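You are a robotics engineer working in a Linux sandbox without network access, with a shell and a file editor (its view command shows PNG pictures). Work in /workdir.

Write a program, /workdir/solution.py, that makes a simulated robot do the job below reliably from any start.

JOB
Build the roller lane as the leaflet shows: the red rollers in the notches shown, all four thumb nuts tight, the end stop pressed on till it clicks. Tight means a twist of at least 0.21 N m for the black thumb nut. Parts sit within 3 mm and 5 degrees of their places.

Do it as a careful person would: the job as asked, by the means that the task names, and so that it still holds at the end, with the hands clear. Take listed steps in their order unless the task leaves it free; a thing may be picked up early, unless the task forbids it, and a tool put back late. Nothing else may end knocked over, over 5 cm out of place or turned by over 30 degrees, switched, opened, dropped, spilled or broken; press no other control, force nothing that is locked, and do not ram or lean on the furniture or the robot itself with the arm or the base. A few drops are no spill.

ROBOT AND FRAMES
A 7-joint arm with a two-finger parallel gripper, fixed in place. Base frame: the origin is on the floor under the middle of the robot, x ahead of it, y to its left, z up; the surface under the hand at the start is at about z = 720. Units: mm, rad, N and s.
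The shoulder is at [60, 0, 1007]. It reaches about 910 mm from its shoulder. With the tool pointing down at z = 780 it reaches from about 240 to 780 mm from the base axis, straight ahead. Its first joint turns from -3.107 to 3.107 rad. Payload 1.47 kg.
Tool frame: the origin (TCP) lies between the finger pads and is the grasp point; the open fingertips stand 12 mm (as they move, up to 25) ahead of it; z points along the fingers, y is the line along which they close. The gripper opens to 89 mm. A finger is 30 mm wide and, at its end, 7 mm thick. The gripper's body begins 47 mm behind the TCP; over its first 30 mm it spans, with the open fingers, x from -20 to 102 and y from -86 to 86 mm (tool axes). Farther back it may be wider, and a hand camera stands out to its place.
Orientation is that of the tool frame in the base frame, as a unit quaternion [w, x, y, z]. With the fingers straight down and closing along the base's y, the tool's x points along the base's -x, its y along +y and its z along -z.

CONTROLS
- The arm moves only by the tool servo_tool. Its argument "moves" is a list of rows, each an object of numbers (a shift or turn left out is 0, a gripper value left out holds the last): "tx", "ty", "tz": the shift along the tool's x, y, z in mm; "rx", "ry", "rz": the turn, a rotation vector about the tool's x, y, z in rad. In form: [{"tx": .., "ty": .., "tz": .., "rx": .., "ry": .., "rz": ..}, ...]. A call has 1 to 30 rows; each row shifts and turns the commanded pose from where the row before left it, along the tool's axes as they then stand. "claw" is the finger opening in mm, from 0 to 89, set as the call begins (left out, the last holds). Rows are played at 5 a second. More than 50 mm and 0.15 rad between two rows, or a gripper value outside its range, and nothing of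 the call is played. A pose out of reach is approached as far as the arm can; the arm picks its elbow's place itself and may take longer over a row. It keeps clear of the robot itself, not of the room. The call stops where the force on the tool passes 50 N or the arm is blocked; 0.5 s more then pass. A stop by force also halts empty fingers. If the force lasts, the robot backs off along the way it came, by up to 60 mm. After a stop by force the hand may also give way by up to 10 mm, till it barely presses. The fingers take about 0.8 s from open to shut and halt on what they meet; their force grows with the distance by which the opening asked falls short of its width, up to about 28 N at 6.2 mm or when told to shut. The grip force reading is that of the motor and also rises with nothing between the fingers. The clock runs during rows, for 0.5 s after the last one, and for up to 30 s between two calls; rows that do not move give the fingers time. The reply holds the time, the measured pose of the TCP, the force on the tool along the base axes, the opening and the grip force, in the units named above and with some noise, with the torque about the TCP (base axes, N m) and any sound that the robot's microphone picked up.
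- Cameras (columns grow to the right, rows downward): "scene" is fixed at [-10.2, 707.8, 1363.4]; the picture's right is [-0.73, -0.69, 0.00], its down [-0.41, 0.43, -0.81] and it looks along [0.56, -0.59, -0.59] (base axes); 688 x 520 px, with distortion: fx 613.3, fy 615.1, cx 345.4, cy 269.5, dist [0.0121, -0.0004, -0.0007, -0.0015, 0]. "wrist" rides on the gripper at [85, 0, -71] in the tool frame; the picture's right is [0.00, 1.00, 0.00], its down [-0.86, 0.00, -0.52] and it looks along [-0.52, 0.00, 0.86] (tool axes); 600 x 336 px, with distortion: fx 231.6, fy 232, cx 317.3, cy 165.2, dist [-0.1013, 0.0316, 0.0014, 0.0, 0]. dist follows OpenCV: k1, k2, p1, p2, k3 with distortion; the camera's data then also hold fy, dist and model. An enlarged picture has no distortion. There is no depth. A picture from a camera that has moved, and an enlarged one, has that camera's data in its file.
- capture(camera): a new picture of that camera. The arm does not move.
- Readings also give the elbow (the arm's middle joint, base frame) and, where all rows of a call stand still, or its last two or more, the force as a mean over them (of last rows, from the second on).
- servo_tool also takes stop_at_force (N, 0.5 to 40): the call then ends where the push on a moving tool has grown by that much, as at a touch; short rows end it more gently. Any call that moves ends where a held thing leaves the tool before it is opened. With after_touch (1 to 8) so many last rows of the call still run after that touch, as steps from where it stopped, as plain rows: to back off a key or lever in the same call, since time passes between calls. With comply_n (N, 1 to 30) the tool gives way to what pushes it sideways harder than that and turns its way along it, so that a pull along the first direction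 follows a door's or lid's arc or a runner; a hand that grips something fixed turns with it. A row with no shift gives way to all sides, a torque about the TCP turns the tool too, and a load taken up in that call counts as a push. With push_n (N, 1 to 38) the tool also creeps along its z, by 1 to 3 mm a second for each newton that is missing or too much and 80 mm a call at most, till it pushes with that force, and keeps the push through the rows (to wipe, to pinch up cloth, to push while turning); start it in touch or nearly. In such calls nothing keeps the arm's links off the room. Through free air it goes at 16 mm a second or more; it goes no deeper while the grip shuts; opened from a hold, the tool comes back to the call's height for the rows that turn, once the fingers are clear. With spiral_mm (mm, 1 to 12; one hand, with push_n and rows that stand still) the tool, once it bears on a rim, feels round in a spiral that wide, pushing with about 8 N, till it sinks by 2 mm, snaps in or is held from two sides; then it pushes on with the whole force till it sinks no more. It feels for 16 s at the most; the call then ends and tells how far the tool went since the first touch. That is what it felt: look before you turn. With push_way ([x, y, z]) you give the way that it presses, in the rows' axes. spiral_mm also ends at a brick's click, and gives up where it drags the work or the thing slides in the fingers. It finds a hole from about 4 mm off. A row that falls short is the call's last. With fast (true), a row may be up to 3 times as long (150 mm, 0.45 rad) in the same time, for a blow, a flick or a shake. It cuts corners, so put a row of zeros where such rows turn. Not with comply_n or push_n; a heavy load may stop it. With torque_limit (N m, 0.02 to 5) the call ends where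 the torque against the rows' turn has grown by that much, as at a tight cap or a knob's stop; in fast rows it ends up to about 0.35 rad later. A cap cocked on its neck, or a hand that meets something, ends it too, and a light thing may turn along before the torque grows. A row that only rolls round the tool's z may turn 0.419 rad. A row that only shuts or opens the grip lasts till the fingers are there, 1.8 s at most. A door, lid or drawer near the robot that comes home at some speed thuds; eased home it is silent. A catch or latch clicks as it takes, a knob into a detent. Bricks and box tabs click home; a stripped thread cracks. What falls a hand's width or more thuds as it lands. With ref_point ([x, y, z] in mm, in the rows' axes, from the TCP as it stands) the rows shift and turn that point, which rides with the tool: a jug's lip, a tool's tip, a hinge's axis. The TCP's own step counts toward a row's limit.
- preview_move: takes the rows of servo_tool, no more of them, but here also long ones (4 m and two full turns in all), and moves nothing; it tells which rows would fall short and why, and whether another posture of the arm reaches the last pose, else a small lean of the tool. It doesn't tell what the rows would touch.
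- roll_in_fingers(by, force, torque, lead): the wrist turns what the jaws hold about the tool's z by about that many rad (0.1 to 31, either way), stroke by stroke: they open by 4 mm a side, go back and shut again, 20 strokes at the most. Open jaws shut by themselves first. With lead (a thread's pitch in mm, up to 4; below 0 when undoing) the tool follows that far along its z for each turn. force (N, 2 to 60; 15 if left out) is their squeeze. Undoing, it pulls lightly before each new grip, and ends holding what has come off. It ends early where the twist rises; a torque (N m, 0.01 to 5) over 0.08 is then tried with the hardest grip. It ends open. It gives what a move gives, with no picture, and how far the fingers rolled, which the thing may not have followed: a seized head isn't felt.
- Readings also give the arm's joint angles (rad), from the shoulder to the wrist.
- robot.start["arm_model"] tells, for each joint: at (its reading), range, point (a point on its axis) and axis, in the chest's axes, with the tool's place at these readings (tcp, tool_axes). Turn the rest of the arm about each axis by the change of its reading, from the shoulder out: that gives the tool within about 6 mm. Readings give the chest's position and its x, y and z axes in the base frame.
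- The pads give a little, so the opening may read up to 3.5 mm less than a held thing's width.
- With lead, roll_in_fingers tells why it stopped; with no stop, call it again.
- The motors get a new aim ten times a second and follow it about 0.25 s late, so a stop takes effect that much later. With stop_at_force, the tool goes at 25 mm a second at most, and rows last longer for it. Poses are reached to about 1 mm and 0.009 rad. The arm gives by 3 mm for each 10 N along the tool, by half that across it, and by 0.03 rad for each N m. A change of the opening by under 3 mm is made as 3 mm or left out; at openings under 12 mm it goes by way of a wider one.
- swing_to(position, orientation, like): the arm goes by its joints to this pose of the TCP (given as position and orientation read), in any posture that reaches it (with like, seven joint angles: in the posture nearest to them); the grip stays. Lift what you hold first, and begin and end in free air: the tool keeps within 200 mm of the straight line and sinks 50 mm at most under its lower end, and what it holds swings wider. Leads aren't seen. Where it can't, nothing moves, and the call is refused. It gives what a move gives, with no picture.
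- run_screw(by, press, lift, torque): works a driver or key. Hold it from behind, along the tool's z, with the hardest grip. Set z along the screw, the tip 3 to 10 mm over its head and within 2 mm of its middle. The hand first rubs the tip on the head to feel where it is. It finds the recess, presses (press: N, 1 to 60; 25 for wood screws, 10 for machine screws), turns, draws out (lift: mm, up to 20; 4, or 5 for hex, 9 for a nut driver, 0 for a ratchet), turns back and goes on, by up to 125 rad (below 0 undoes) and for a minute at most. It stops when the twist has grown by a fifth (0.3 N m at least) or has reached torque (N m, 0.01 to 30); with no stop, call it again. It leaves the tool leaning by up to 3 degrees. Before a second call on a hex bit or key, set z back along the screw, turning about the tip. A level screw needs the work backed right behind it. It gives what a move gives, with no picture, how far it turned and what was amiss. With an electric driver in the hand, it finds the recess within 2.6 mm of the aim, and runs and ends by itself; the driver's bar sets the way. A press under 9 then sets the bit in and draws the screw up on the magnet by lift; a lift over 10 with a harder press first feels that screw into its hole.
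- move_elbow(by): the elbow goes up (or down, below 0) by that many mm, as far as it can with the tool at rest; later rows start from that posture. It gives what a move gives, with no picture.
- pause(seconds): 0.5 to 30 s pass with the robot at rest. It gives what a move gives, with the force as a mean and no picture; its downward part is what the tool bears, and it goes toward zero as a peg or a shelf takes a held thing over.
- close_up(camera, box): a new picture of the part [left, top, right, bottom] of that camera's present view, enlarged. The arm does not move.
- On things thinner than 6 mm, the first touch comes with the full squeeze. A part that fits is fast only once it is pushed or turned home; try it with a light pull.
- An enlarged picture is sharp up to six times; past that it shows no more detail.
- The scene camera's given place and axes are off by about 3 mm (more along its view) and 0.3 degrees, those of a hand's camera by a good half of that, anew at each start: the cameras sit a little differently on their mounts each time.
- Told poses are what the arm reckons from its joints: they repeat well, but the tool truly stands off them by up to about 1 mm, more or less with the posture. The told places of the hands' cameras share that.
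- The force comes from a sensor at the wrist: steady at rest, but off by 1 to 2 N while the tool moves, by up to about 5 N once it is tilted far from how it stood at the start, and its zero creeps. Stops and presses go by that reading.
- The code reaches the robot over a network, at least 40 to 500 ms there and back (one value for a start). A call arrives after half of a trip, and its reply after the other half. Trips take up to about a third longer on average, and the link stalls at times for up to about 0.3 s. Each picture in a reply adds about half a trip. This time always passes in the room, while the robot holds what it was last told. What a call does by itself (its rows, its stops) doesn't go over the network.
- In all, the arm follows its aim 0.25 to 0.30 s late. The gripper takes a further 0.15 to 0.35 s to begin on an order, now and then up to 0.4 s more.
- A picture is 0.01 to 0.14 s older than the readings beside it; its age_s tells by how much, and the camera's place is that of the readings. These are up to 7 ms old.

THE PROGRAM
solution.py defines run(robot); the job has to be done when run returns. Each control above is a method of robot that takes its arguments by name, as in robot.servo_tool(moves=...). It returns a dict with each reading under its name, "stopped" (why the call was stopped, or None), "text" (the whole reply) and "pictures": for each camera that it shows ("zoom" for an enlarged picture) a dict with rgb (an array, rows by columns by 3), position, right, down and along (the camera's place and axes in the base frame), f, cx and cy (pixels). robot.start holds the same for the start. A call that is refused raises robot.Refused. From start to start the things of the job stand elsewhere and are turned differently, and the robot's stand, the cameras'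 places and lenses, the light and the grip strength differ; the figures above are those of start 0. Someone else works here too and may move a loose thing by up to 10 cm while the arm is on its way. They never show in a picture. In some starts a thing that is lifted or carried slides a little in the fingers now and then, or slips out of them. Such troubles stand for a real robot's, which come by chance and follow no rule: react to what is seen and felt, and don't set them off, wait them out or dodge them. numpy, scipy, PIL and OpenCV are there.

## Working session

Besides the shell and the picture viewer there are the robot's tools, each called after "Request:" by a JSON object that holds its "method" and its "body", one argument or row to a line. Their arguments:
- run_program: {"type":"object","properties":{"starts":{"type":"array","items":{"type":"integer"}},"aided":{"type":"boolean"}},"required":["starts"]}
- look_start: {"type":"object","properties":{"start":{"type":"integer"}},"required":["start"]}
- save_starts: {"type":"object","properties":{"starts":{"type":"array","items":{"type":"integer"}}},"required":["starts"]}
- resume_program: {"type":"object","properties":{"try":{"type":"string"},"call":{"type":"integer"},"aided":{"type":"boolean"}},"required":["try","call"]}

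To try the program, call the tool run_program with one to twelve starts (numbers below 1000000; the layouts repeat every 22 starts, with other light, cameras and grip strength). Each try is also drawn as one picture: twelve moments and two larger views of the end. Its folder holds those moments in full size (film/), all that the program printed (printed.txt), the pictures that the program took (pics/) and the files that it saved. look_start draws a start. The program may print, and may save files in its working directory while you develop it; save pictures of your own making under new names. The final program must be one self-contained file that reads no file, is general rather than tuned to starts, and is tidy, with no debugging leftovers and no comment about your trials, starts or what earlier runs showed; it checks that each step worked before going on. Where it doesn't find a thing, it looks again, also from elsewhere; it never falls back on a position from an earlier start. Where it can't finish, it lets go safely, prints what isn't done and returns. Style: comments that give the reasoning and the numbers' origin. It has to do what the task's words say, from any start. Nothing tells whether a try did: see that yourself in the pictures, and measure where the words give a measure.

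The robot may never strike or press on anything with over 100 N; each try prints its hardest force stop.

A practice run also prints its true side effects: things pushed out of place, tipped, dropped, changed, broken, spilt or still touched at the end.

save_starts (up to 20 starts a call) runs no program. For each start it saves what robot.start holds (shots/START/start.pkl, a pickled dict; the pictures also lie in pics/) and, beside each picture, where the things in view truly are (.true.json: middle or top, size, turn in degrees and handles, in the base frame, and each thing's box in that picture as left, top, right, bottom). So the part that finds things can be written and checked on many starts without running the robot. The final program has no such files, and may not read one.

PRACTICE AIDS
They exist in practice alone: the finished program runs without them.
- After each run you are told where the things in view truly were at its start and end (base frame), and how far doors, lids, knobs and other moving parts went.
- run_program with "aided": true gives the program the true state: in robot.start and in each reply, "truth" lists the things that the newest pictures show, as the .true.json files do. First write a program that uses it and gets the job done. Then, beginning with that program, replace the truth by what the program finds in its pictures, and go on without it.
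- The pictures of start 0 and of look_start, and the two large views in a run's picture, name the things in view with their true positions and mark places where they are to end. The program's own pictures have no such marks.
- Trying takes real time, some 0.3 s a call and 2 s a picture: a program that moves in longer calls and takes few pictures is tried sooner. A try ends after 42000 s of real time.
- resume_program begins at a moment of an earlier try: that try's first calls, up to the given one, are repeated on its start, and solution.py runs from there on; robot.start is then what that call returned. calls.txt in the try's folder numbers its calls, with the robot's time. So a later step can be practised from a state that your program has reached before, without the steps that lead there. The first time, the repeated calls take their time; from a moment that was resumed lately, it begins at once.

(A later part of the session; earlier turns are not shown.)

View /workdir/runs/039_start12/film.png

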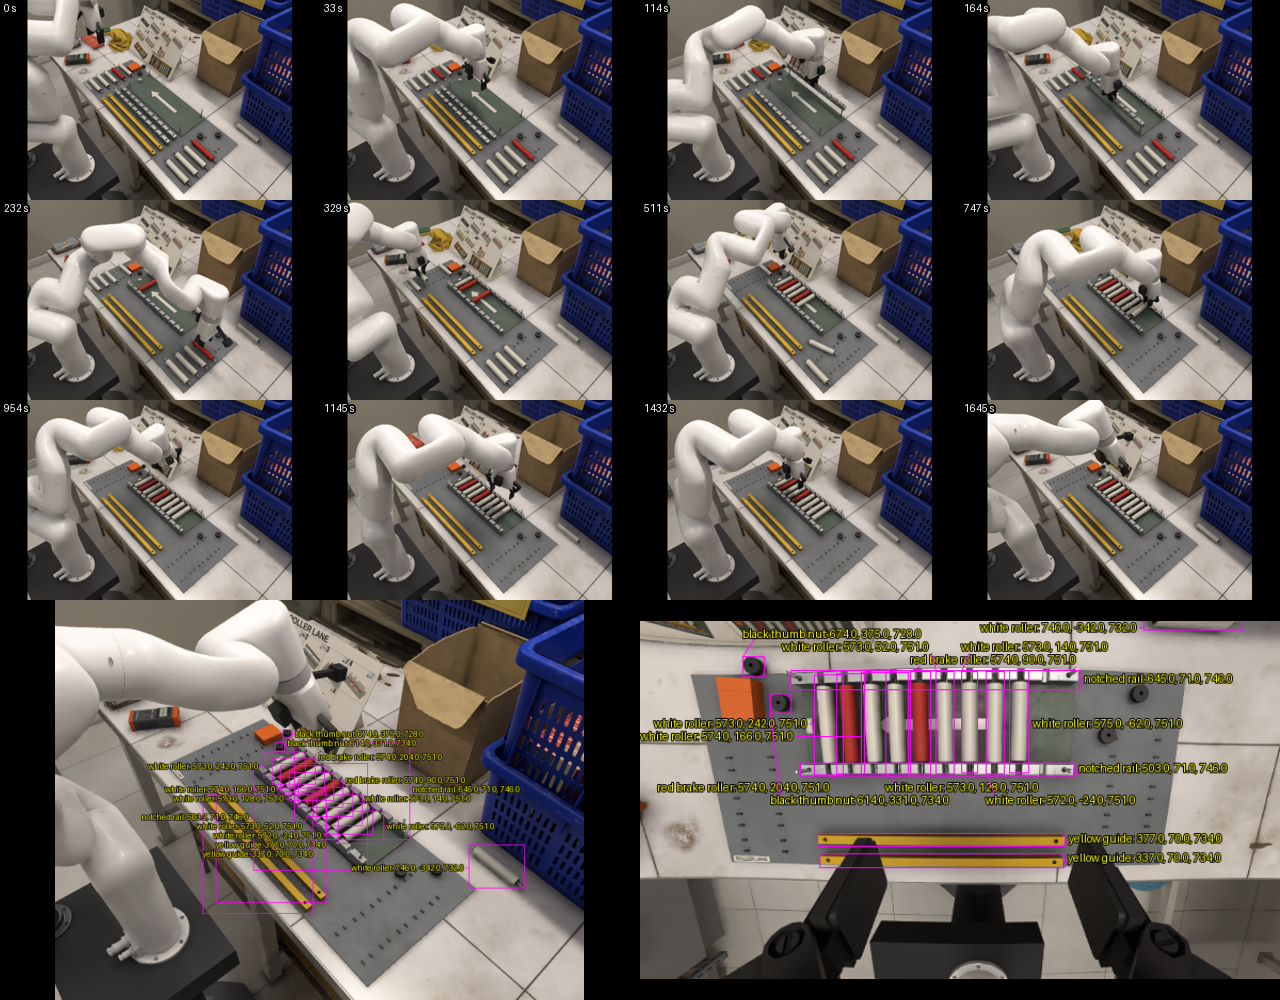

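View /workdir/runs/039_start19/film.png

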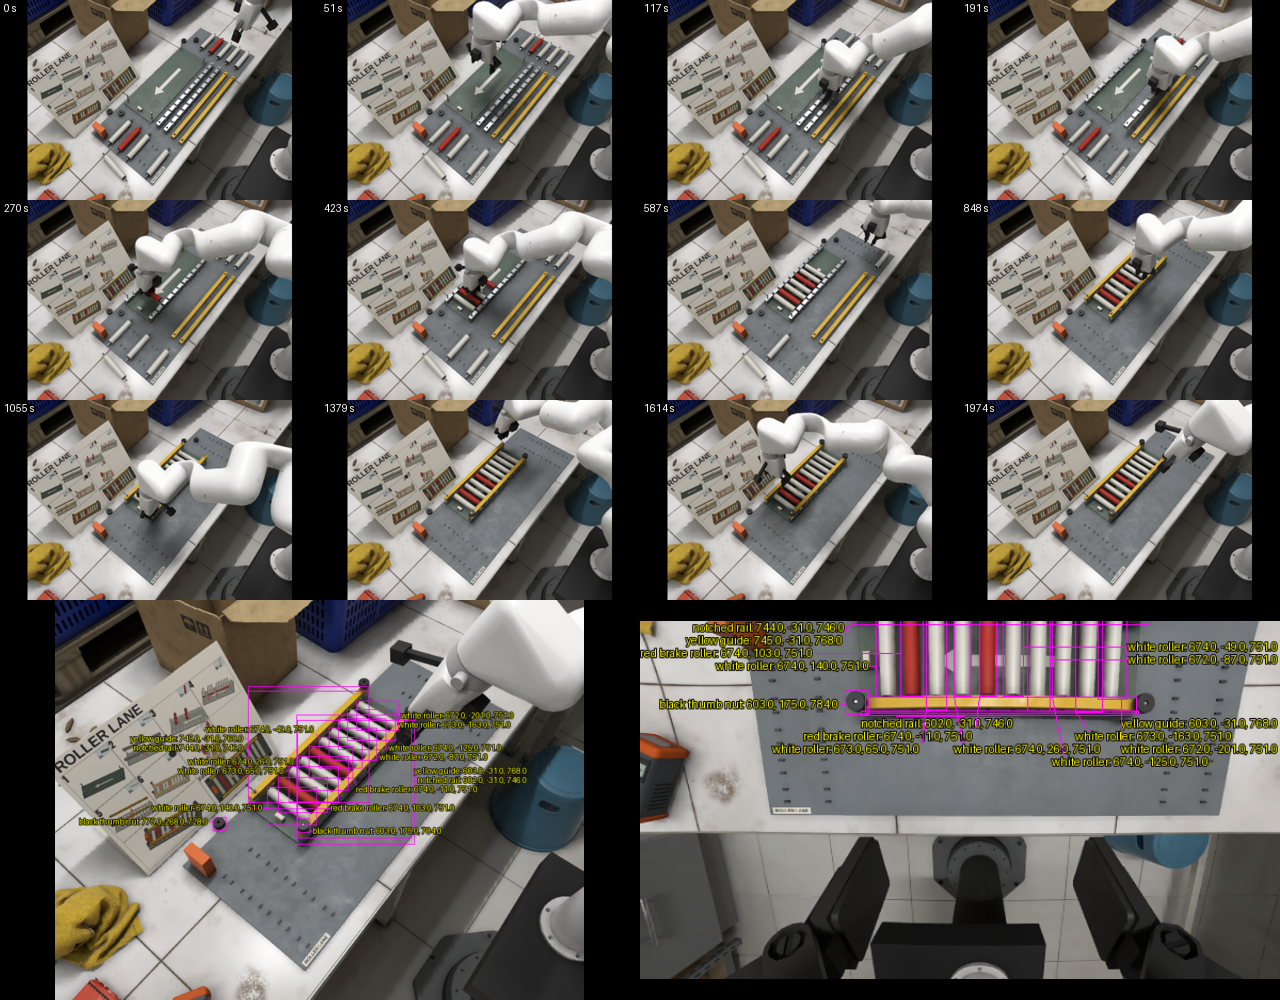

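View /workdir/runs/039_start20/film.png

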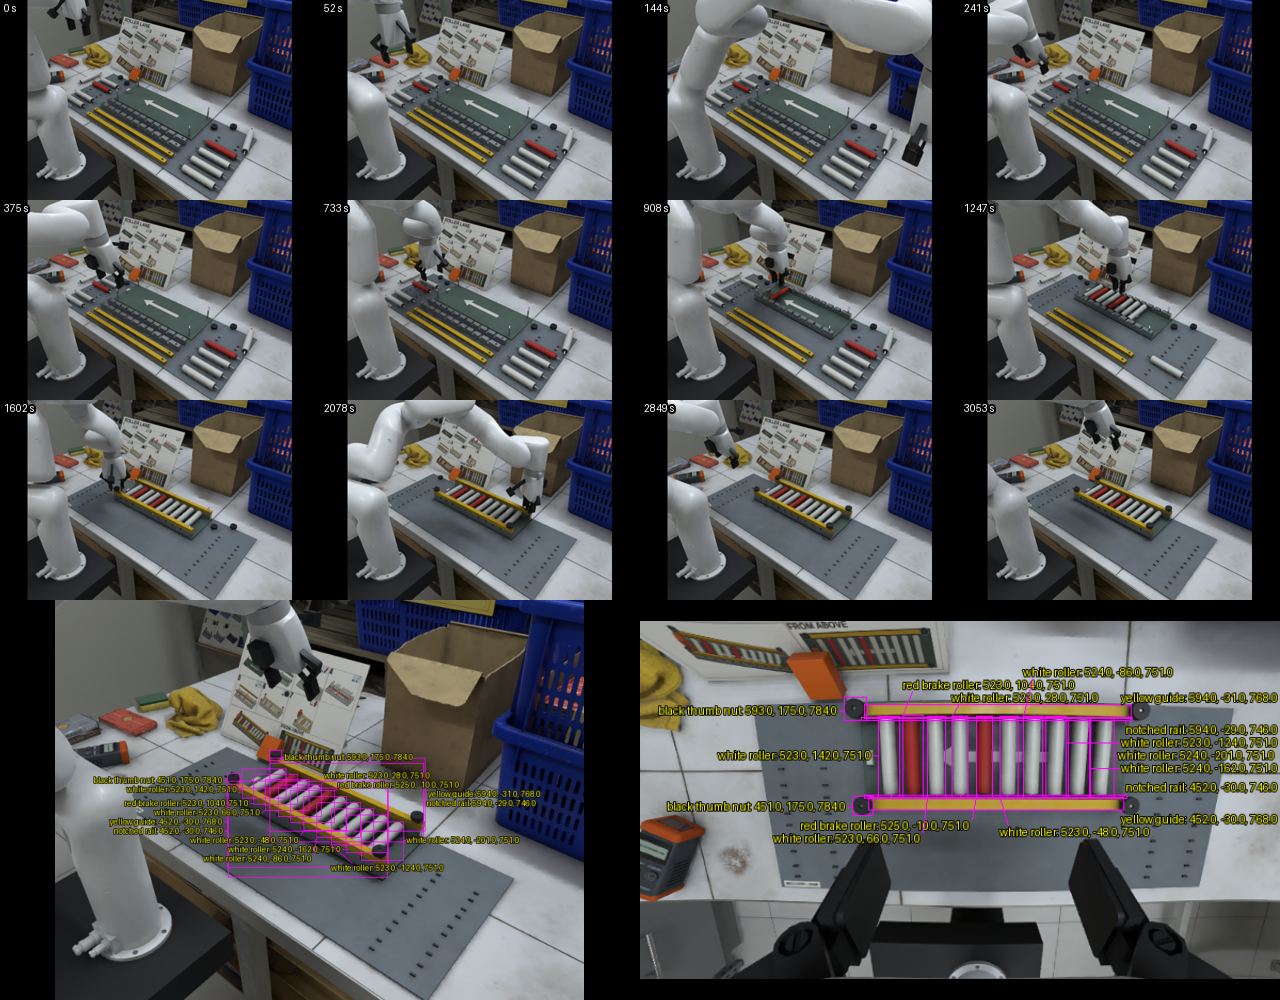

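```bash
cd /workdir && cp -r src src_bak5 && wc -l src/*.py && cat src/30_find.py src/35_leaflet.py
```

```text
   221 src/10_head.py
   366 src/20_view.py
   215 src/30_find.py
    42 src/35_leaflet.py
   235 src/40_arm.py
   199 src/50_plan.py
   235 src/60_job.py
   528 src/70_build.py
  2041 total


# ---------------------------------------------------------------------------------------------
# Finding things: colour on a level plan proposes places, and the outline's fit confirms them
# ---------------------------------------------------------------------------------------------
def ramp(value, low, high):
    return np.clip((value - low) / (high - low), 0, 1)


def likeness(kind, colours):
    """How much colours look like a thing's, from 0 to 1, whatever the lighting.

    The bounds lie well outside the spread of the log ratios measured on each thing."""
    red, green, blue = np.moveaxis(np.log(np.maximum(colours, 0) + 8), -1, 0)
    reddish, yellowish = red - green, green - blue
    if kind == 'plate':
        return ramp(np.minimum(-reddish, yellowish), -0.01, 0.04) * ramp(yellowish, 0.5, 0.35)
    if kind == 'red':
        return ramp(reddish, 0.4, 0.7) * ramp(yellowish, 0.45, 0.25)
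    if kind == 'stop':
        return (ramp(reddish, 0.2, 0.4) * ramp(yellowish - 0.3 * reddish, 0, 0.1)
                * ramp(2 * reddish - yellowish, 0, 0.2))
    if kind == 'guide':
        return ramp(yellowish, 0.35, 0.65) * ramp(reddish, 0.5, 0.35)
    grey = ramp(np.abs(reddish), 0.3, 0.15) * ramp(np.abs(yellowish), 0.3, 0.15)
    if kind == 'nut':
        return grey * ramp(green, np.log(170), np.log(30))
    bright = grey * ramp(green, np.log(40), np.log(280))
    if kind == 'white':     # a little warmer than the table, which is as bright
        return bright * (0.8 + 0.2 * ramp(red - blue, -0.04, 0.04))
    return bright


def plan(views, area, height, cell):
    """The views laid out as one level plan: its points and colours, NaN where nothing shows.

    Each cell comes from the view that sees it most steeply. Past 55 degrees from straight
    down, upright things are stretched beyond recognition."""
    x, y = np.meshgrid(*(np.arange(low, high, cell) for low, high in area))
    points = np.dstack([x, y, np.full_like(x, height)])
    colours, steepest = np.full(points.shape, np.nan), np.full(x.shape, np.cos(np.radians(55)))
    for view in views:
        steep = unit(view.eye - points)[..., 2]
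        take = view.shows(points) & (steep > steepest)
        blur = max(0.7, 0.3 * cell * view.focal[0] / (view.eye[2] - height))
        colours[take] = view.sample(view.project(points)[0], blur)[take]
        steepest[take] = steep[take]
    return points, colours


def across_rectangle(inner, outer, along, ends):
    """Pairs of points, one inside and one outside, across the sides and ends of a rectangle."""
    return ([((x, side * inner[1]), (x, side * outer[1])) for x in along for side in (1, -1)]
            + [((side * inner[0], y), (side * outer[0], y)) for y in ends for side in (1, -1)])


def across_circle(inner, outer):
    return list(zip(ring(0, 0, 0, inner, 12)[:, :2], ring(0, 0, 0, outer, 12)[:, :2]))


PLATE_PAIRS = across_rectangle((208, 66), (240, 97), np.linspace(-180, 180, 9), (-50, -30, 30, 50))
ROLLER_PAIRS = across_rectangle((52, 2), (66, 14), np.linspace(-48, 48, 7), (-6, 0, 6))
BAR_PAIRS = across_rectangle((215, 2), (228, 14), NOTCHES[1:] + 19, (-3, 0, 3)) + [
    ((side * x, 0), (side * STUD_X, 0)) for side in (1, -1) for x in (190, 196, 214)]
NOTCH_PAIRS = [((x + side * 14, 0), (x, 0)) for x in NOTCHES for side in (1, -1)]
SIDE_PAIRS = across_rectangle((214, 4), (228, 19), NOTCHES[1:] + 19, range(-6, 7, 2))
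# A stencil has the height of a thing's widest part over the table, the plan's cell, the step
# between angles in degrees, the contrast that is half a vote, and the pairs of points.
STENCILS = {
    'plate': [(12, 6.0, 4, 0.2, PLATE_PAIRS)],
    'white': [(17, 3.0, 6, 0.025, ROLLER_PAIRS),    # on the mat or table, and up on the lane
              (40, 3.0, 6, 0.2, ROLLER_PAIRS)],
    'red': [(17, 3.0, 6, 0.2, ROLLER_PAIRS), (40, 3.0, 6, 0.2, ROLLER_PAIRS)],
    'guide': [(21, 3.0, 1.2, 0.2, BAR_PAIRS)],
    'rail': [(34, 3.0, 1.2, 0.04, BAR_PAIRS + NOTCH_PAIRS),     # upright, and fallen over
             (24, 3.0, 1.2, 0.04, SIDE_PAIRS)],
    'nut': [(16, 2.0, 180, 0.06, across_circle(9, 22) + across_circle(5, 26))],
    'stop': [(30, 4.0, 180, 0.2, across_circle(9, 60))]}


def proposals(views, area, kind, stencil):
    """The poses at which most of a stencil's pairs have a kind's colour inside, best first."""
    height, cell, step, half_vote, pairs = stencil
    points, colours = plan(views, area, TABLE + height, cell)
    border = int(np.abs(pairs).max() * 1.1 / cell) + 2
    cue = np.pad(likeness(kind, colours).astype(np.float32) / half_vote, border,
                 constant_values=np.nan)
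    rows, columns = points.shape[:2]
    angles, answers = np.radians(np.arange(0, 180, step)), []
    for angle in angles:
        answer = np.zeros((rows, columns), np.float32)
        cells = np.rint(np.array(pairs) @ turn(0, 0, angle)[:2, :2].T / cell).astype(int)
        for pair in cells + border:
            inner, outer = (cue[v:v + rows, u:u + columns] for u, v in pair)
            # Bare metal may also look darker than the table. What does not show counts as 0.
            contrast = np.fmax(np.fmax(inner - outer, (outer - inner) * 0.5 * (kind == 'rail')), 0)
            answer += contrast / (contrast + 1)
        answers.append(answer / len(pairs))
    answer, angle = np.max(answers, axis=0), angles[np.argmax(answers, axis=0)]
    smooth = answer + ndimage.gaussian_filter(answer, 1.0)      # a plateau peaks in its middle
    peaks = (smooth == ndimage.maximum_filter(smooth, int(22 / cell) | 1)) & (answer > 0.45)
    return [pose(points[peak], turn(0, 0, angle[peak]))
            for peak in sorted(zip(*np.nonzero(peaks)), key=lambda peak: -smooth[peak])]


def find_plate(view):
    """The bare plate's arrow, in a green rectangle of the right size; None if there is none."""
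    places = proposals([view], ((150, 950), (-650, 650)), 'plate', *STENCILS['plate'])[:3]
    starts = [Part('arrow', place @ turned(0, 0, flip)) for flip in (0, np.pi) for place in places]
    if starts:
        arrow = best_fit([view], starts, (20, 20, 0.1, 0.002, 0.002, 0.05), (8, 6, 4, 3, 2))
        return arrow if arrow.quality > 0.85 else None      # the wrong way round it gets 0.75
    return None


def has_colour(views, part):
    """Whether most of a part's body has its colour."""
    half = np.array(HALF[part.kind])
    length = 0.88 * half[0] if part.kind in BARS else 45
    extent = np.array({'nut': (6, 6, 0), 'stop': half / 2}.get(part.kind, (length, 0, 0)))
    top = np.round(part.pose[2, :3]) * half if part.kind in BARS else UP * 3 * (part.kind == 'nut')
    points = carry(part.pose, box_points(-extent, extent, 12) + top)
    colours = np.vstack([view.colours(points) for view in views])
    least = {'nut': 0.2, 'rail': 0.25}.get(part.kind, 0.4)
    return len(colours) > 0 and np.mean(likeness(part.kind, colours) > least) > 0.6


def ways_to_lie(part):
    """Poses round a roughly known one from which to fit a part, so that one fit ends right."""
    if part.kind == 'stop':         # on its foot, its broad face or its narrow side
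        foot = part.middle * (1, 1, 0) + UP * part.corners()[:, 2].min()
        poses = [pose(foot + UP * HALF['stop'][up], turn(0, 0, yaw) @ turn_onto(np.eye(3)[up], UP))
                 for up in range(3) for yaw in np.radians(np.arange(0, 180, 30))]
    elif part.kind == 'nut':        # on its collar, tipped onto its rim, on its side or on its head
        tips = [(0, 0)] + [(0.7, way) for way in range(0, 360, 60)]
        tips += [(np.pi / 2, way) for way in range(0, 360, 45)] + [(np.pi, 0)]
        head = pose((0, 0, np.mean(NUT_HEAD)))      # what was seen of it is mostly its head
        poses = [pose((part.pose @ head)[:3, 3], turn(0, 0, np.radians(way)) @ turn(tip, 0, 0))
                 @ inverse(head) for tip, way in tips]
    elif part.kind in ROLLERS:      # level, or with one end up on a rail
        poses = [pose(part.middle, turn(0, 0, heading(part.pose[:3, 0]) + yaw) @ turn(0, pitch, 0))
                 for yaw, pitch in ((-0.07, 0), (0.07, 0), (0, -0.27), (0, 0.27))]
    else:                           # on any of a bar's faces, with the uppermost where it was seen
        half = HALF[part.kind]
        top = part.middle + UP * (np.abs(part.pose[2, 1:3]) @ half[1:])
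        level = turn_onto(np.array([1.0, 0, 0]), part.pose[:3, 0] * np.copysign(1, part.pose[0, 0]))
        level = level @ turn(np.arctan2(-level[2, 1], level[2, 2]), 0, 0)
        poses = [pose(top - UP * half[2 - quarter % 2], level @ turn(quarter * np.pi / 2, 0, 0))
                 for quarter in range(4 if part.kind == 'rail' else 2)]
        if part.kind == 'rail':     # it looks much the same one notch farther along
            poses += [part.pose @ pose((along, 0, 0)) for along in (-76, -38, 38, 76)]
    return [part] + [part.at(where) for where in poses]


# How far a rough pose may be off: three shifts and three turns in the part's axes.
ROUGH = {'rail': (8, 5, 3, 0.02, 0.01, 0.03), 'guide': (8, 5, 3, 0.02, 0.01, 0.03),
         'white': (8, 5, 4, 1e-4, 0.12, 0.1), 'red': (8, 5, 4, 1e-4, 0.12, 0.1),
         'nut': (5, 5, 5, 0.4, 0.4, 1e-4), 'stop': (20, 20, 20, 0.3, 0.3, 0.3)}

# The least quality of a part seen from afar. Flat faces show nearly all of their outline; the
# shaded flanks of round things fade into the mat or the table.
LIKELY = {'rail': 0.8, 'guide': 0.75, 'stop': 0.72, 'white': 0.42, 'red': 0.42, 'nut': 0.45}


def part_at(views, kind, place, lane, found):
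    """The part of a kind at a proposed place, at its best fit; None if it is no new part."""
    spot = place[:3, 3]
    near = sorted((view for view in views if view.shows(spot[None], 8)[0]),
                  key=lambda view: -unit(view.eye - spot)[2])[:3]
    # A part that fell onto the lane lies higher, by up to the guides' tops.
    on_lane = (np.abs(carry(inverse(lane.pose), spot))[:2] < np.add(PLATE_HALF, 20)).all()
    feet = TABLE + MAT + np.array((6, 22, 38, 50) if on_lane else (-1,))
    if kind == 'rail':      # on its side, its top lies lower
        feet = np.r_[feet, feet[0] - 12]
    # What was seen is a bar's top, or another part's middle.
    half, above = HALF[kind][2], HALF[kind][2] * (kind in BARS)
    middles = [view.at_height(spot, foot + half + above) - UP * above
               for view in near[:1] for foot in feet]
    starts = [Part(kind, pose(middle, place[:3, :3])) for middle in middles]
    if kind in ROLLERS:     # it may lie right over a seated one
        starts = [start for start in starts if not is_known([start], lane.parts())]
    if not starts or not has_colour(near[:1], starts[0]) or is_known(starts, found + lane.parts()):
        return None
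    if kind != 'nut':       # its tilt takes a closer look
        starts = [other for start in starts for other in ways_to_lie(start)]
    part = best_fit(near, starts, ROUGH[kind], (18, 13) * (kind == 'stop') + (9, 6, 4, 3, 2))
    if part.fallen or (kind in ROLLERS and on_lane):
        part = best_fit(near, ways_to_lie(part), ROUGH[kind], (6, 4, 3, 2))
    if (not has_colour(near, part) or is_known([part], found + lane.parts())
            or (kind in ROLLERS and not lane.could_bear(part))):
        part.quality = 0.0
    return part


def find_parts(views, area, wanted, lane):
    """The loose parts that show in an area, the surest first. `wanted` counts them by kind."""
    found = []
    for kind, count in wanted.items():
        for stencil in STENCILS[kind]:
            if sum(part.kind == kind and part.quality > 0.92 for part in found) >= count:
                break
            places = proposals(views, area, kind, stencil)
            if kind in ROLLERS and stencil is STENCILS[kind][-1]:
                places = lane.grooves() + places    # on top of two others it shows no contrast
            parts = filter(None, (part_at(views, kind, place, lane, found) for place in places))
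            for part in itertools.islice(parts, 4 * KIT[kind] + (4 if kind in BARS else 16)):
                if part.quality > LIKELY[kind]:
                    found.append(part)
    return sorted(found, key=lambda part: -part.quality)


def is_known(guesses, parts):
    """Whether a guess lies within a known part, or is that part itself a little off."""
    return any(part.gap_to(guess.middle) < (3 if part.kind == guess.kind else 0)
               for part in parts for guess in guesses)


# ---------------------------------------------------------------------------------------------
# The leaflet
# ---------------------------------------------------------------------------------------------
def dark_quadrilaterals(view):
    """The poses that the leaflet's drawing "from above" would have at dark four-sided patches."""
    shade = cv2.GaussianBlur(view.image.min(axis=2), (0, 0), 0.7)
    paper = ndimage.grey_closing(shade, size=int(view.focal[0] / 8))
    patches = cv2.findContours((shade < 0.62 * paper).astype(np.uint8), cv2.RETR_EXTERNAL,
                               cv2.CHAIN_APPROX_NONE)[0]
    drawn = level_corners(PANEL_HALF)
    for patch in sorted(patches, key=cv2.contourArea, reverse=True)[:12]:
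        rays = view.rays(patch[:, 0]) @ view.pose[:3, :3]
        hull = cv2.convexHull((rays[:, :2] / rays[:, 2:] * 1000).astype(np.float32))
        corners = cv2.approxPolyDP(hull, 0.03 * cv2.arcLength(hull, True), True)[::-1, 0]
        for first in range(4) if len(corners) == 4 and cv2.contourArea(patch) > 1000 else ():
            _, tilt, shift = cv2.solvePnP(drawn, np.roll(corners, first, axis=0) / np.float64(1000),
                                          np.eye(3), None, flags=cv2.SOLVEPNP_SQPNP)
            yield view.pose @ pose(shift[:, 0], turn(tilt))


def read_panel(view):
    """The red rollers' notches and the drawing's pose, or None if the view does not show them.

    The drawing has the lane's own proportions, so the colours are read at the lane's places."""
    for start in dark_quadrilaterals(view):
        panel = fit([view], Part('panel', start), (5, 5, 20, 0.2, 0.1, 0.05), (3, 2, 1, 1))

        def colours(xs, ys):
            spots = np.array([[(x, y, 0) for y in ys] for x in xs]) * PANEL_HALF[0] / PLATE_HALF[0]
            return view.sample(view.project(carry(panel.pose, spots))[0]).mean(axis=1)

        rollers, gaps = colours(NOTCHES, (-40, 40)), colours(NOTCHES[1:] + 19, (-40, 40))
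        red = likeness('red', rollers) > 0.3
        white = rollers[:, 1] > 1.25 * np.median(gaps[:, 1])
        stop, no_stop = likeness('stop', colours((TAB_X, -TAB_X), (-10, 10)))
        if (panel.quality > 0.6 and red.sum() == KIT['red'] and (red != white).all()
                and stop > no_stop + 0.3):
            upright = panel.pose @ turned(0, 0, np.pi * (panel.pose[2, 1] < 0))
            return np.nonzero(red)[0].tolist(), upright
    return None
```

```bash
cd /workdir && cat src/40_arm.py src/50_plan.py
```

```text
# ---------------------------------------------------------------------------------------------
# The arm
# ---------------------------------------------------------------------------------------------
DOWN = np.diag([-1.0, 1.0, -1.0])       # fingers down, the camera on the robot's side
OPEN, SHUT = 89.0, 0.1
Posture = collections.namedtuple('Posture', 'stretch twist bend roll')


def tool_axes(yaw, lean=(0, 0, 0)):
    """The tool pointing down, turned about the vertical and then leant by a rotation vector."""
    return turn(lean) @ turn(0, 0, yaw) @ DOWN


def yaw_and_lean(where):
    lean = turn_onto(-UP, where[:3, 2])
    return heading((lean.T @ where[:3, :3] @ DOWN)[:, 0]), turn_vector(lean)


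class Arm:
    """Moves the tool to poses in the base frame, and takes the wrist camera's pictures."""

    def __init__(self, robot):
        self.robot = robot
        start, model = robot.start, robot.start['arm_model']
        self.snapped = False            # whether something has been heard to click home
        self.note(start)
        chest, points = np.array(start['chest position']), np.array(model['point'])
        tool = pose(chest + model['tcp'],
                    Rotation.from_matrix(np.array(model['tool_axes']).T).as_matrix())
        self.aim = tool                 # the commanded pose, from which rows count
        self.camera = Camera(start['pictures']['wrist'])
        self.mount = inverse(tool) @ told_pose(start['pictures']['wrist'])
        self.shoulder = chest + points[1]
        # The wrist's centre lies behind the TCP and off the tool's axis.
        wrist = carry(inverse(tool), chest + points[5])
        self.wrist_back, self.wrist_aside = -wrist[2], np.hypot(*wrist[:2])
        self.upper, self.fore = (np.linalg.norm(points[i + 2] - points[i]) for i in (1, 3))
        # The elbow is cranked: the forearm's own axis points lower than the line to the wrist.
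        self.crank = np.arccos(abs(unit(points[5] - points[3]) @ model['axis'][4]))
        self.holding = False

    def note(self, reply):
        w, x, y, z = reply['orientation']
        self.reply = reply
        self.tool = pose(reply['position'], Rotation.from_quat([x, y, z, w]).as_matrix())
        self.opening = reply['opening']
        self.snapped |= bool(re.search('snap|click', str(reply.get('heard'))))
        return reply

    def posture(self, where):
        """With the elbow up: the stretch left in mm, and the wrist's three joint angles."""
        fingers = where[:3, 2]
        forearm = on_axis = where[:3, 3] - self.wrist_back * fingers - self.shoulder
        for _ in range(3):
            outward = unit(forearm - (forearm @ fingers) * fingers)
            wrist = on_axis - self.wrist_aside * outward
            span = np.linalg.norm(wrist)
            along = (span ** 2 + self.upper ** 2 - self.fore ** 2) / (2 * span)
            rise = np.sqrt(max(0.0, self.upper ** 2 - along ** 2))
            elbow_axis = unit(np.cross(UP, wrist))
            upper_arm = (along * wrist + rise * np.cross(wrist, elbow_axis)) / span
            forearm = unit(turn(self.crank * elbow_axis) @ (wrist - upper_arm))
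        twist = angle_between(unit(np.cross(forearm, fingers)), elbow_axis)
        return Posture(self.upper + self.fore - span, twist, angle_between(forearm, fingers),
                       -heading(outward @ where[:3, :3]))

    def reaches(self, where, spare=1.0, roll=True):
        """Whether a pose is within the arm's stretch, and clear of the wrist's limits.

        A wrist that passes through straight, or twists far, comes out in another posture."""
        posture = self.posture(where)
        # The task's inner limit, 240 mm from the base axis, is 180 mm from the shoulder.
        near = np.hypot(*(backed(where, self.wrist_back)[:2, 3] - self.shoulder[:2]))
        return (posture.stretch > 12 * spare and near > 160 + 20 * spare
                and posture.twist < 2.0 - 0.2 * spare and posture.bend > 0.12 + 0.08 * spare
                and (abs(posture.roll) < 3.0 - 0.3 * spare or not roll))

    def is_contorted(self):
        """Whether the joints have drifted out of the elbow-up posture that `posture` assumes."""
        joints = self.reply['joint angles']
        return abs(joints[2]) > 1.9 or abs(joints[4]) > 2.4 or joints[5] < 0

    def path(self, start, goal, step=45.0):
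        """Poses on the straight way, turning the way round that keeps the last joint in range."""
        (yaw, lean), (goal_yaw, goal_lean) = yaw_and_lean(start), yaw_and_lean(goal)
        shift, spin = goal[:3, 3] - start[:3, 3], wrap(goal_yaw - yaw)
        roll = self.reply['joint angles'][6] if start is self.aim else self.posture(start).roll
        ways = []
        for spin in (spin, spin - np.copysign(2 * np.pi, spin)):
            turning = abs(spin) + np.linalg.norm(goal_lean - lean)
            count = int(np.ceil(max(1, np.linalg.norm(shift) / step, turning / 0.13)))
            ways.append([pose(start[:3, 3] + shift * t,
                              tool_axes(yaw + spin * t, lean + (goal_lean - lean) * t))
                         for t in np.arange(1, count + 1) / count])
            rolls = np.unwrap([roll] + [self.posture(where).roll for where in ways[-1]])
            if abs(rolls[-1]) < np.pi or turning < 0.1:
                return ways[-1]
        return ways[0]

    def route(self, goals, step):
        poses = [self.aim]
        for goal in goals:
            if goal is goals[-1] or not np.allclose(goal, poses[-1], atol=1e-4):
                poses += self.path(poses[-1], goal, step)
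        return poses[1:]

    def follow(self, poses, rest=2, **options):
        """Plays poses as rows, then `rest` still ones. False if the call was stopped."""
        poses = list(poses) + [poses[-1]] * rest
        while poses:
            batch, poses = [self.aim] + poses[:30], poses[30:]
            steps = [inverse(a) @ b for a, b in zip(batch, batch[1:])]
            rows = [dict(zip(('tx', 'ty', 'tz', 'rx', 'ry', 'rz'),
                             map(float, np.r_[s[:3, 3], turn_vector(s[:3, :3])]))) for s in steps]
            stopped = self.note(self.robot.servo_tool(moves=rows, **options))['stopped']
            self.aim = batch[-1]
            if stopped:
                # The commanded pose stays on the way, as far along as the tool got.
                gaps = [inverse(p) @ self.tool for p in batch]
                nearest = np.argmin([np.linalg.norm(np.r_[g[:3, 3], 200 * turn_vector(g[:3, :3])])
                                     for g in gaps])
                close = np.linalg.norm(turn_vector(gaps[nearest][:3, :3])) < 0.015
                self.aim = pose(self.tool[:3, 3], (batch[nearest] if close else self.tool)[:3, :3])
            if self.holding and self.opening < 8:       # every part is 16 mm thick or more
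                self.holding = False
                raise Setback('it slipped out of the fingers')
            if stopped:
                return False
        return True

    def move(self, *goals, step=45.0, **options):
        """Goes through free air by straight lines."""
        arrived = self.follow(self.route(goals, step), **options)
        miss = inverse(self.aim) @ self.tool
        if not arrived or np.linalg.norm(miss[:3, 3]) > 6:
            self.aim = self.tool
            if arrived:
                raise OutOfReach('the arm fell short')
            raise Setback('the arm was stopped (%s)' % self.reply['stopped'])
        # Rows count from a commanded pose that is never told, so its estimate drifts. Pull it
        # toward the readings, but gently: they scatter by 0.5 mm and 0.005 rad about it.
        self.aim = self.aim @ pose(0.5 * miss[:3, 3], turn(0.15 * turn_vector(miss[:3, :3])))

    def feel(self, goal, force, step=2.0, **options):
        """Goes slowly until a touch. Gives the distance that was left."""
        self.follow(self.path(self.aim, goal, step), rest=0, stop_at_force=force, **options)
        return float(np.linalg.norm(goal[:3, 3] - self.tool[:3, 3]))

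    def find_hole(self, force):
        """Feels round in a small spiral, pushing straight down, until the held part sinks."""
        self.follow([self.aim], push_n=force, spiral_mm=2.0, push_way=(-self.aim[2, :3]).tolist())
        self.aim = pose(self.tool[:3, 3], self.aim[:3, :3])

    def bear_down(self, zero, most):
        """From a touch, presses straight down until a click or a force; then eases off.

        Under load the arm gives outward by 0.4 mm for each mm that it gives upward, which would
        jam a push fit. So each step leads inward, and yields to what side force is left."""
        inward = unit((self.shoulder - self.aim[:3, 3]) * (1, 1, 0))
        way, force = [self.aim], np.zeros(3)
        while not self.snapped and force[2] < most and len(way) < 35:       # about 2 N a step
            way.append(shifted(self.aim, 0.15 * force * (1, 1, 0) + 1.5 * (0.4 * inward - UP)))
            if not self.follow(way[-1:], rest=3):
                break
            force = self.reply['mean force'] - zero
        self.follow(way[::-2] + way[:1], rest=0)

    def settle(self, goal, within, yaw_within=0.02):
        """Reaches a pose more closely than one move does.

        The controller ignores errors under about 0.7 mm and 0.005 rad, and what is left stays
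        during straight moves. So step off and come back until the rest is small."""
        self.move(goal)
        for attempt in range(14):
            tool = self.view().tool if yaw_within < 0.005 else self.tool
            shift = tool[:2, 3] - goal[:2, 3]
            yaw = turn_vector(tool[:3, :3] @ goal[:3, :3].T)[2]
            lenient = 1 + attempt / 10
            if abs(yaw) > yaw_within * lenient:
                twist = np.sign(yaw) * (0.012 + 0.004 * (attempt % 4))
                self.aim = pose(self.aim[:3, 3], turn(0, 0, 0.25 * yaw) @ self.aim[:3, :3])
                self.move(pose(goal[:3, 3], turn(0, 0, twist) @ goal[:3, :3]), goal)
            elif np.linalg.norm(shift) > within * lenient:
                self.move(raised(goal, 2.5), goal)
            else:
                return

    def grip(self, opening):
        self.holding = False
        self.follow([self.aim], rest=0, claw=float(opening))
        self.follow([self.aim], rest=0)

    def roll(self, by, torque):
        """Screws a nut on. The thread's pitch is 1 mm."""
        reply = self.note(self.robot.roll_in_fingers(by=by, lead=1.0, torque=torque))
        self.aim = self.tool
        return reply

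    def load(self):
        """The force and the torque on the tool, at rest."""
        reply = self.note(self.robot.pause(seconds=0.5))
        return np.array(reply.get('mean force', reply['ft_force'])), np.array(reply['moment'])

    def swing(self, goal):
        """Goes by the joints into the plain elbow-up posture."""
        x, y, z, w = map(float, Rotation.from_matrix(goal[:3, :3]).as_quat())
        like = [float(heading(goal[:3, 3] - self.shoulder)), 0.0, 0.0, 1.9, 0.0, 1.2,
                float(self.posture(goal).roll)]
        try:
            self.note(self.robot.swing_to(position=goal[:3, 3].tolist(), orientation=[w, x, y, z],
                                          like=like))
            self.aim = self.tool
        except self.robot.Refused:      # rows get there too, though in the present posture
            self.move(goal)

    def view(self, points=None):
        """A wrist picture, enlarged so that it just holds the points if any are given."""
        if points is None:
            picture = self.robot.capture(camera='wrist')['pictures']['wrist']
        else:
            whole = View(self.camera.lens, self.camera)
            whole.told = self.tool @ self.mount
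            pixels = np.clip(whole.project(points)[0], 0, whole.size)
            low, high = pixels.min(axis=0), pixels.max(axis=0)
            # The enlargement is sharp up to six times; past 1.3 it gains nothing on the whole.
            size = max(1 / 6, *((high - low) / whole.size)) * whole.size
            if size[0] > whole.size[0] / 1.3:
                return self.view()
            low = np.clip((low + high - size) / 2, 0, whole.size - size)
            box = [float(v) for v in (*low, *(low + size))]
            picture = self.robot.close_up(camera='wrist', box=box)['pictures']['zoom']
        # The camera's axes are told more finely than the tool's quaternion.
        return View(picture, self.camera, told_pose(picture) @ inverse(self.mount), self.opening)


# ---------------------------------------------------------------------------------------------
# Planning: where the hand fits
# ---------------------------------------------------------------------------------------------
FAR = 15.0          # clearances are not told apart beyond this
APPROACH = 60.0     # the straight way in to a part along the fingers, and out again
BEYOND = (180, 105)     # parts are looked for, and the hand goes, so far beside and behind the mat


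class Room:
    """The known things on the table, as points that the hand keeps clear of."""

    def __init__(self, lane, mat, leaflet, loose):
        self.lane, self.mat = lane, mat
        points = [lane.surface()] + [part.surface() for part in loose]
        if leaflet is not None:     # 6 mm in front of the sheet, for the error of its pose
            points.append(carry(leaflet, box_points(*np.array(LEAFLET), 10.0) + 6 * UP))
        self.points = np.vstack(points)

    def without(self, part):
        rest = copy.copy(self)
        rest.points = self.points[part.gap_to(self.points) > 0.01]
        return rest

    def floor(self, points):
        """The height of the plate, mat or table under points."""
        on_plate, on_mat = (
            (np.abs(carry(inverse(thing.pose), points)[..., :2]) < np.add(half, 1.5)).all(axis=-1)
            for thing, half in ((self.lane, PLATE_HALF), (self.mat, MAT_HALF)))
        return self.lane.middle[2] - PLATE * ~on_plate - MAT * ~(on_plate | on_mat)

    def clearance(self, tool, opening, held=None):
        """The hand's least distance from things, and that of a part it holds."""
        boxes, corners = hand_boxes(round(opening))
        corners = carry(tool, corners.reshape(-1, 3))
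        if held:
            held = held.at(tool @ held.pose)
            corners = np.vstack([corners, held.corners()])
        low, high = corners.min(axis=0) - FAR, corners.max(axis=0) + FAR
        near = self.points[self.points[:, 2] > low[2]]
        near = near[((near > low) & (near < high)).all(axis=1)]
        local = carry(inverse(tool), near)
        local[:, 1] = np.abs(local[:, 1])
        gaps = np.maximum(boxes[:, None, 0] - local, local - boxes[:, None, 1]).max(axis=2)
        return min(gaps.min(initial=FAR), held.gap_to(near).min(initial=FAR) if held else FAR,
                   self.fence(corners))

    def fence(self, points):
        """How far points keep from the back of the table, where tall things stand unmeasured."""
        x, y, _ = carry(inverse(self.mat.pose), points).T
        beside, behind = np.add(MAT_HALF, BEYOND)
        return np.minimum(y + behind, np.maximum(beside - np.abs(x), y + MAT_Y)).min()

    def headroom(self, tool, *openings):
        """The height of the hand's lowest corner over what lies under it."""
        corners = np.array([hand_boxes(round(opening))[1] for opening in openings])
        corners = carry(tool, corners.reshape(-1, 3))
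        return (corners[:, 2] - self.floor(corners)).min()

    def way_in(self, tool, opening, least):
        """The least clearance on the way in to a pose; it stops looking once under `least`."""
        gap = FAR
        for distance in np.linspace(0, APPROACH, 6):
            gap = min(gap, self.clearance(backed(tool, distance), opening))
            if gap < least:
                break
        return gap


@functools.lru_cache(None)
def grips(kind):
    """Ways to grip a kind of part, as arrays: costs, the tool's poses in its frame, and widths.

    The fingers close along an axis of the part and may lean about that axis. Their tips go a
    depth past a point of the part, which may lie aside from the pads' middle."""
    half, flips = HALF[kind], (0, np.pi)
    if kind in BARS:        # near the middle, and on a rail between two notches
        ways = [(0.02 * (20 - depth) + abs(along) / 50, turn(0, 0, flip), 0,
                 (along, 0, half[2]), 0, depth, 16)
                for flip in flips for depth in (18, 13, 10, 8, 6.5) for along in (0, -38, 38)]
        ways += [(0.3, turn(quarter * np.pi / 2, 0, 0) @ turn(0, 0, flip), 0,       # to tip it over
                  turn(quarter * np.pi / 2, 0, 0)[:, 2] * half, 0, 7.2, 2 * half[1 + quarter % 2])
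                 for quarter in (1, 2, 3) for flip in flips]
    elif kind in ROLLERS:   # the tips just past the axis, since the lane has no room for more
        ways = [(abs(along) / 100 + abs(roll) + 0.1 * (4.5 - depth),
                 turn(roll, 0, 0) @ turn(0, 0, flip), lean, (along, 0, 0), 0, depth, 24)
                for flip in flips for roll in (0, -0.15, 0.15, -0.3, 0.3, -0.42, 0.42)
                for lean in 0.075 * np.arange(-12, 13) for along in (0, -15, 15, -30, 30, -45, 45)
                for depth in (4.5, 2.5, 1, -1, -3) if depth + 10 * abs(np.sin(lean)) > 2]
        # One that rests on two others leaves less room still: the tips go down until they touch.
        ways += [(2 - depth / 4, turn(0, 0, flip), 0, (0, 0, 0), 0, depth, 24)
                 for flip in flips for depth in (1.5, 0, -1.5)]
    elif kind == 'nut':
        ways = [(0.06 * (7.5 - depth) + abs(aside) / 40, turn(0, 0, spin), lean,
                 (0, 0, np.mean(NUT_HEAD)), aside, depth, 28)
                for spin in np.radians(range(0, 360, 15))
                for lean in np.radians(range(-180, 180, 6))
                for aside in (0, -7, 7, -10, 10) for depth in (7.5, 5, 3, 1.5, 0)]
    else:                   # the end stop: across its width or its thickness, best near its top
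        ways = [(0.03 * (10 - depth) + (20 - height) / 50, turn(0, 0, quarter * np.pi / 2), lean,
                 (0, 0, height), 0, depth, 2 * half[1 - quarter % 2])
                for quarter in range(4) for lean in np.radians(np.arange(-180, 180, 7.5))
                for height in (20, 10, 0) for depth in (10, 5, 0)]
        ways += [(0.3 + 0.03 * (10 - depth) + abs(along) / 50, turn(flip + np.pi / 2, 0, 0), lean,
                  (0, along, 0), 0, depth, 2 * half[2])     # or end to end, only to move it
                 for flip in flips for lean in np.radians(np.arange(-180, 180, 7.5))
                 for along in (0, -12, 12) for depth in (10, 5, 0)]
    tools = []
    for _, facing, lean, point, aside, depth, width in ways:
        axes = facing @ turn(0, lean, 0) @ DOWN
        tools.append(pose(point + axes @ (aside, 0, depth - tip_reach(width)), axes))
    return np.array([way[0] for way in ways]), np.array(tools), np.array([way[-1] for way in ways])


def levelled(part):
    """A part's pose; that of a round one is turned about its axis until its y lies level."""
    x, y, z = part.pose[2, :3]
    if part.kind in ROLLERS:
        return part.pose @ turned(np.arctan2(-y, z), 0, 0)
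    return part.pose @ turned(0, 0, np.arctan2(y, x)) if part.kind == 'nut' else part.pose


def alike(goal, held):
    """The poses in which a held part sits as it does at `goal`, by its symmetry."""
    if held.kind == 'nut':
        return [goal @ turned(0, 0, spin) for spin in np.radians(np.arange(0, 360, 15))]
    roll = 0.0
    if held.kind in ROLLERS:        # rolled so that the fingers close level and point down
        roll = np.arctan2(held.pose[2, 1], held.pose[2, 2]) + np.pi
    return [goal @ turned(0, 0, flip) @ turned(roll, 0, 0) for flip in (0, np.pi)]


def plan_release(arm, room, held, width, goals, start):
    """The best (cost, tool pose, opening) to let go of a held part at one of the goals, or None."""
    tools = [where @ inverse(held.pose) for goal in goals for where in alike(goal, held)]
    tools = [tool for tool in tools if tool[2, 2] < -0.34]      # leaning by up to 70 degrees
    best = None
    costs = [angle_between(tool[:3, 2], -UP) + 0.04 * abs(arm.posture(tool).roll)
             + 0.04 * angle_between(tool[:3, 0], start[:3, 0]) for tool in tools]
    for cost, tool in sorted(zip(costs, tools), key=lambda way: way[0]):
        if best and cost > best[0]:
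            break
        if not (arm.reaches(tool) and arm.reaches(raised(tool, 70))
                and room.headroom(tool, width) > 1):
            continue
        # A hand that has set its part into the lane is placed to half a millimetre.
        lowering = min(room.clearance(raised(tool, height), width) for height in (0, 10, 25, 45))
        for opening in (width + 10, width + 4) if lowering > 0.3 else ():
            gap = min(lowering, room.way_in(tool, opening, -0.5), 10 * room.headroom(tool, opening))
            total = cost + 0.1 * max(0, 3 - gap) + 0.05 * (opening < width + 10)
            if gap > -0.5 and (not best or total < best[0]):
                best = (total, tool, opening)
    return best


def plan_grip(arm, room, part, goals, failed=()):
    """The best (cost, tool pose, opening, width) to pick a part for one of the goals, or None.

    Grips like the tool poses that have `failed` before are shunned."""
    costs, tools, widths = grips(part.kind)
    tools = levelled(part) @ tools
    in_part = inverse(part.pose) @ tools
    # Sift all grips at once by how far the hand leans and how low its tips go, here and there.
    tips = tip_reach(widths)

    def lean_and_tips(where):
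        up = np.einsum('j,njk->nk', where[2], in_part)
        drop = 15 * np.abs(up[:, 0]) + (widths / 2 + 7) * np.abs(up[:, 1]) - tips * up[:, 2]
        return np.where(up[:, 3] - drop > room.floor(where[:3, 3]),
                        np.arccos(np.clip(-up[:, 2], -1, 1)), np.pi)

    lean, last_lean = lean_and_tips(part.pose), 0.0
    if part.kind not in ROLLERS:        # a roller can be set down however it is rolled
        ends = {tuple(np.round(where[2], 3)): where
                for goal in goals for where in alike(goal, part)}
        last_lean = np.min([lean_and_tips(where) for where in ends.values()], axis=0)
    costs = np.where((lean < 0.99) & (last_lean < 1.14), costs + lean + last_lean, np.inf)
    for other in failed:
        near = np.linalg.norm(tools[:, :3, 3] - other[:3, 3], axis=1) < 12
        costs += 0.4 * (near & (tools[:, :3, 0] @ other[:3, 0] > 0.9))
    best, emptied, last_lean = (np.inf,), room.without(part), last_lean + 0 * lean
    for way in np.argsort(costs, kind='stable'):
        if costs[way] >= best[0]:
            break
        tool, width = tools[way], widths[way]
        if not (arm.reaches(tool) and arm.reaches(raised(tool, 80), 0.5)):
            continue
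        # Open wide where there is room: that forgives an error in the part's pose.
        gap, opening = max(((room.way_in(tool, width + extra, 0.8) - 0.01 * extra, width + extra)
                            for extra in (16, 10, 6)
                            if room.headroom(tool, width + extra, width) > 1.2),
                           default=(0, 0))
        cost = costs[way] + 0.04 * abs(arm.posture(tool).roll) + 0.15 * max(0, 4.9 - gap)
        if gap > 0.8 and cost < best[0]:
            release = plan_release(arm, emptied, part.at(inverse(in_part[way])), width, goals, tool)
            if release and cost - last_lean[way] + release[0] < best[0]:
                best = (cost - last_lean[way] + release[0], tool, opening, width)
    return best if best[1:] else None
```

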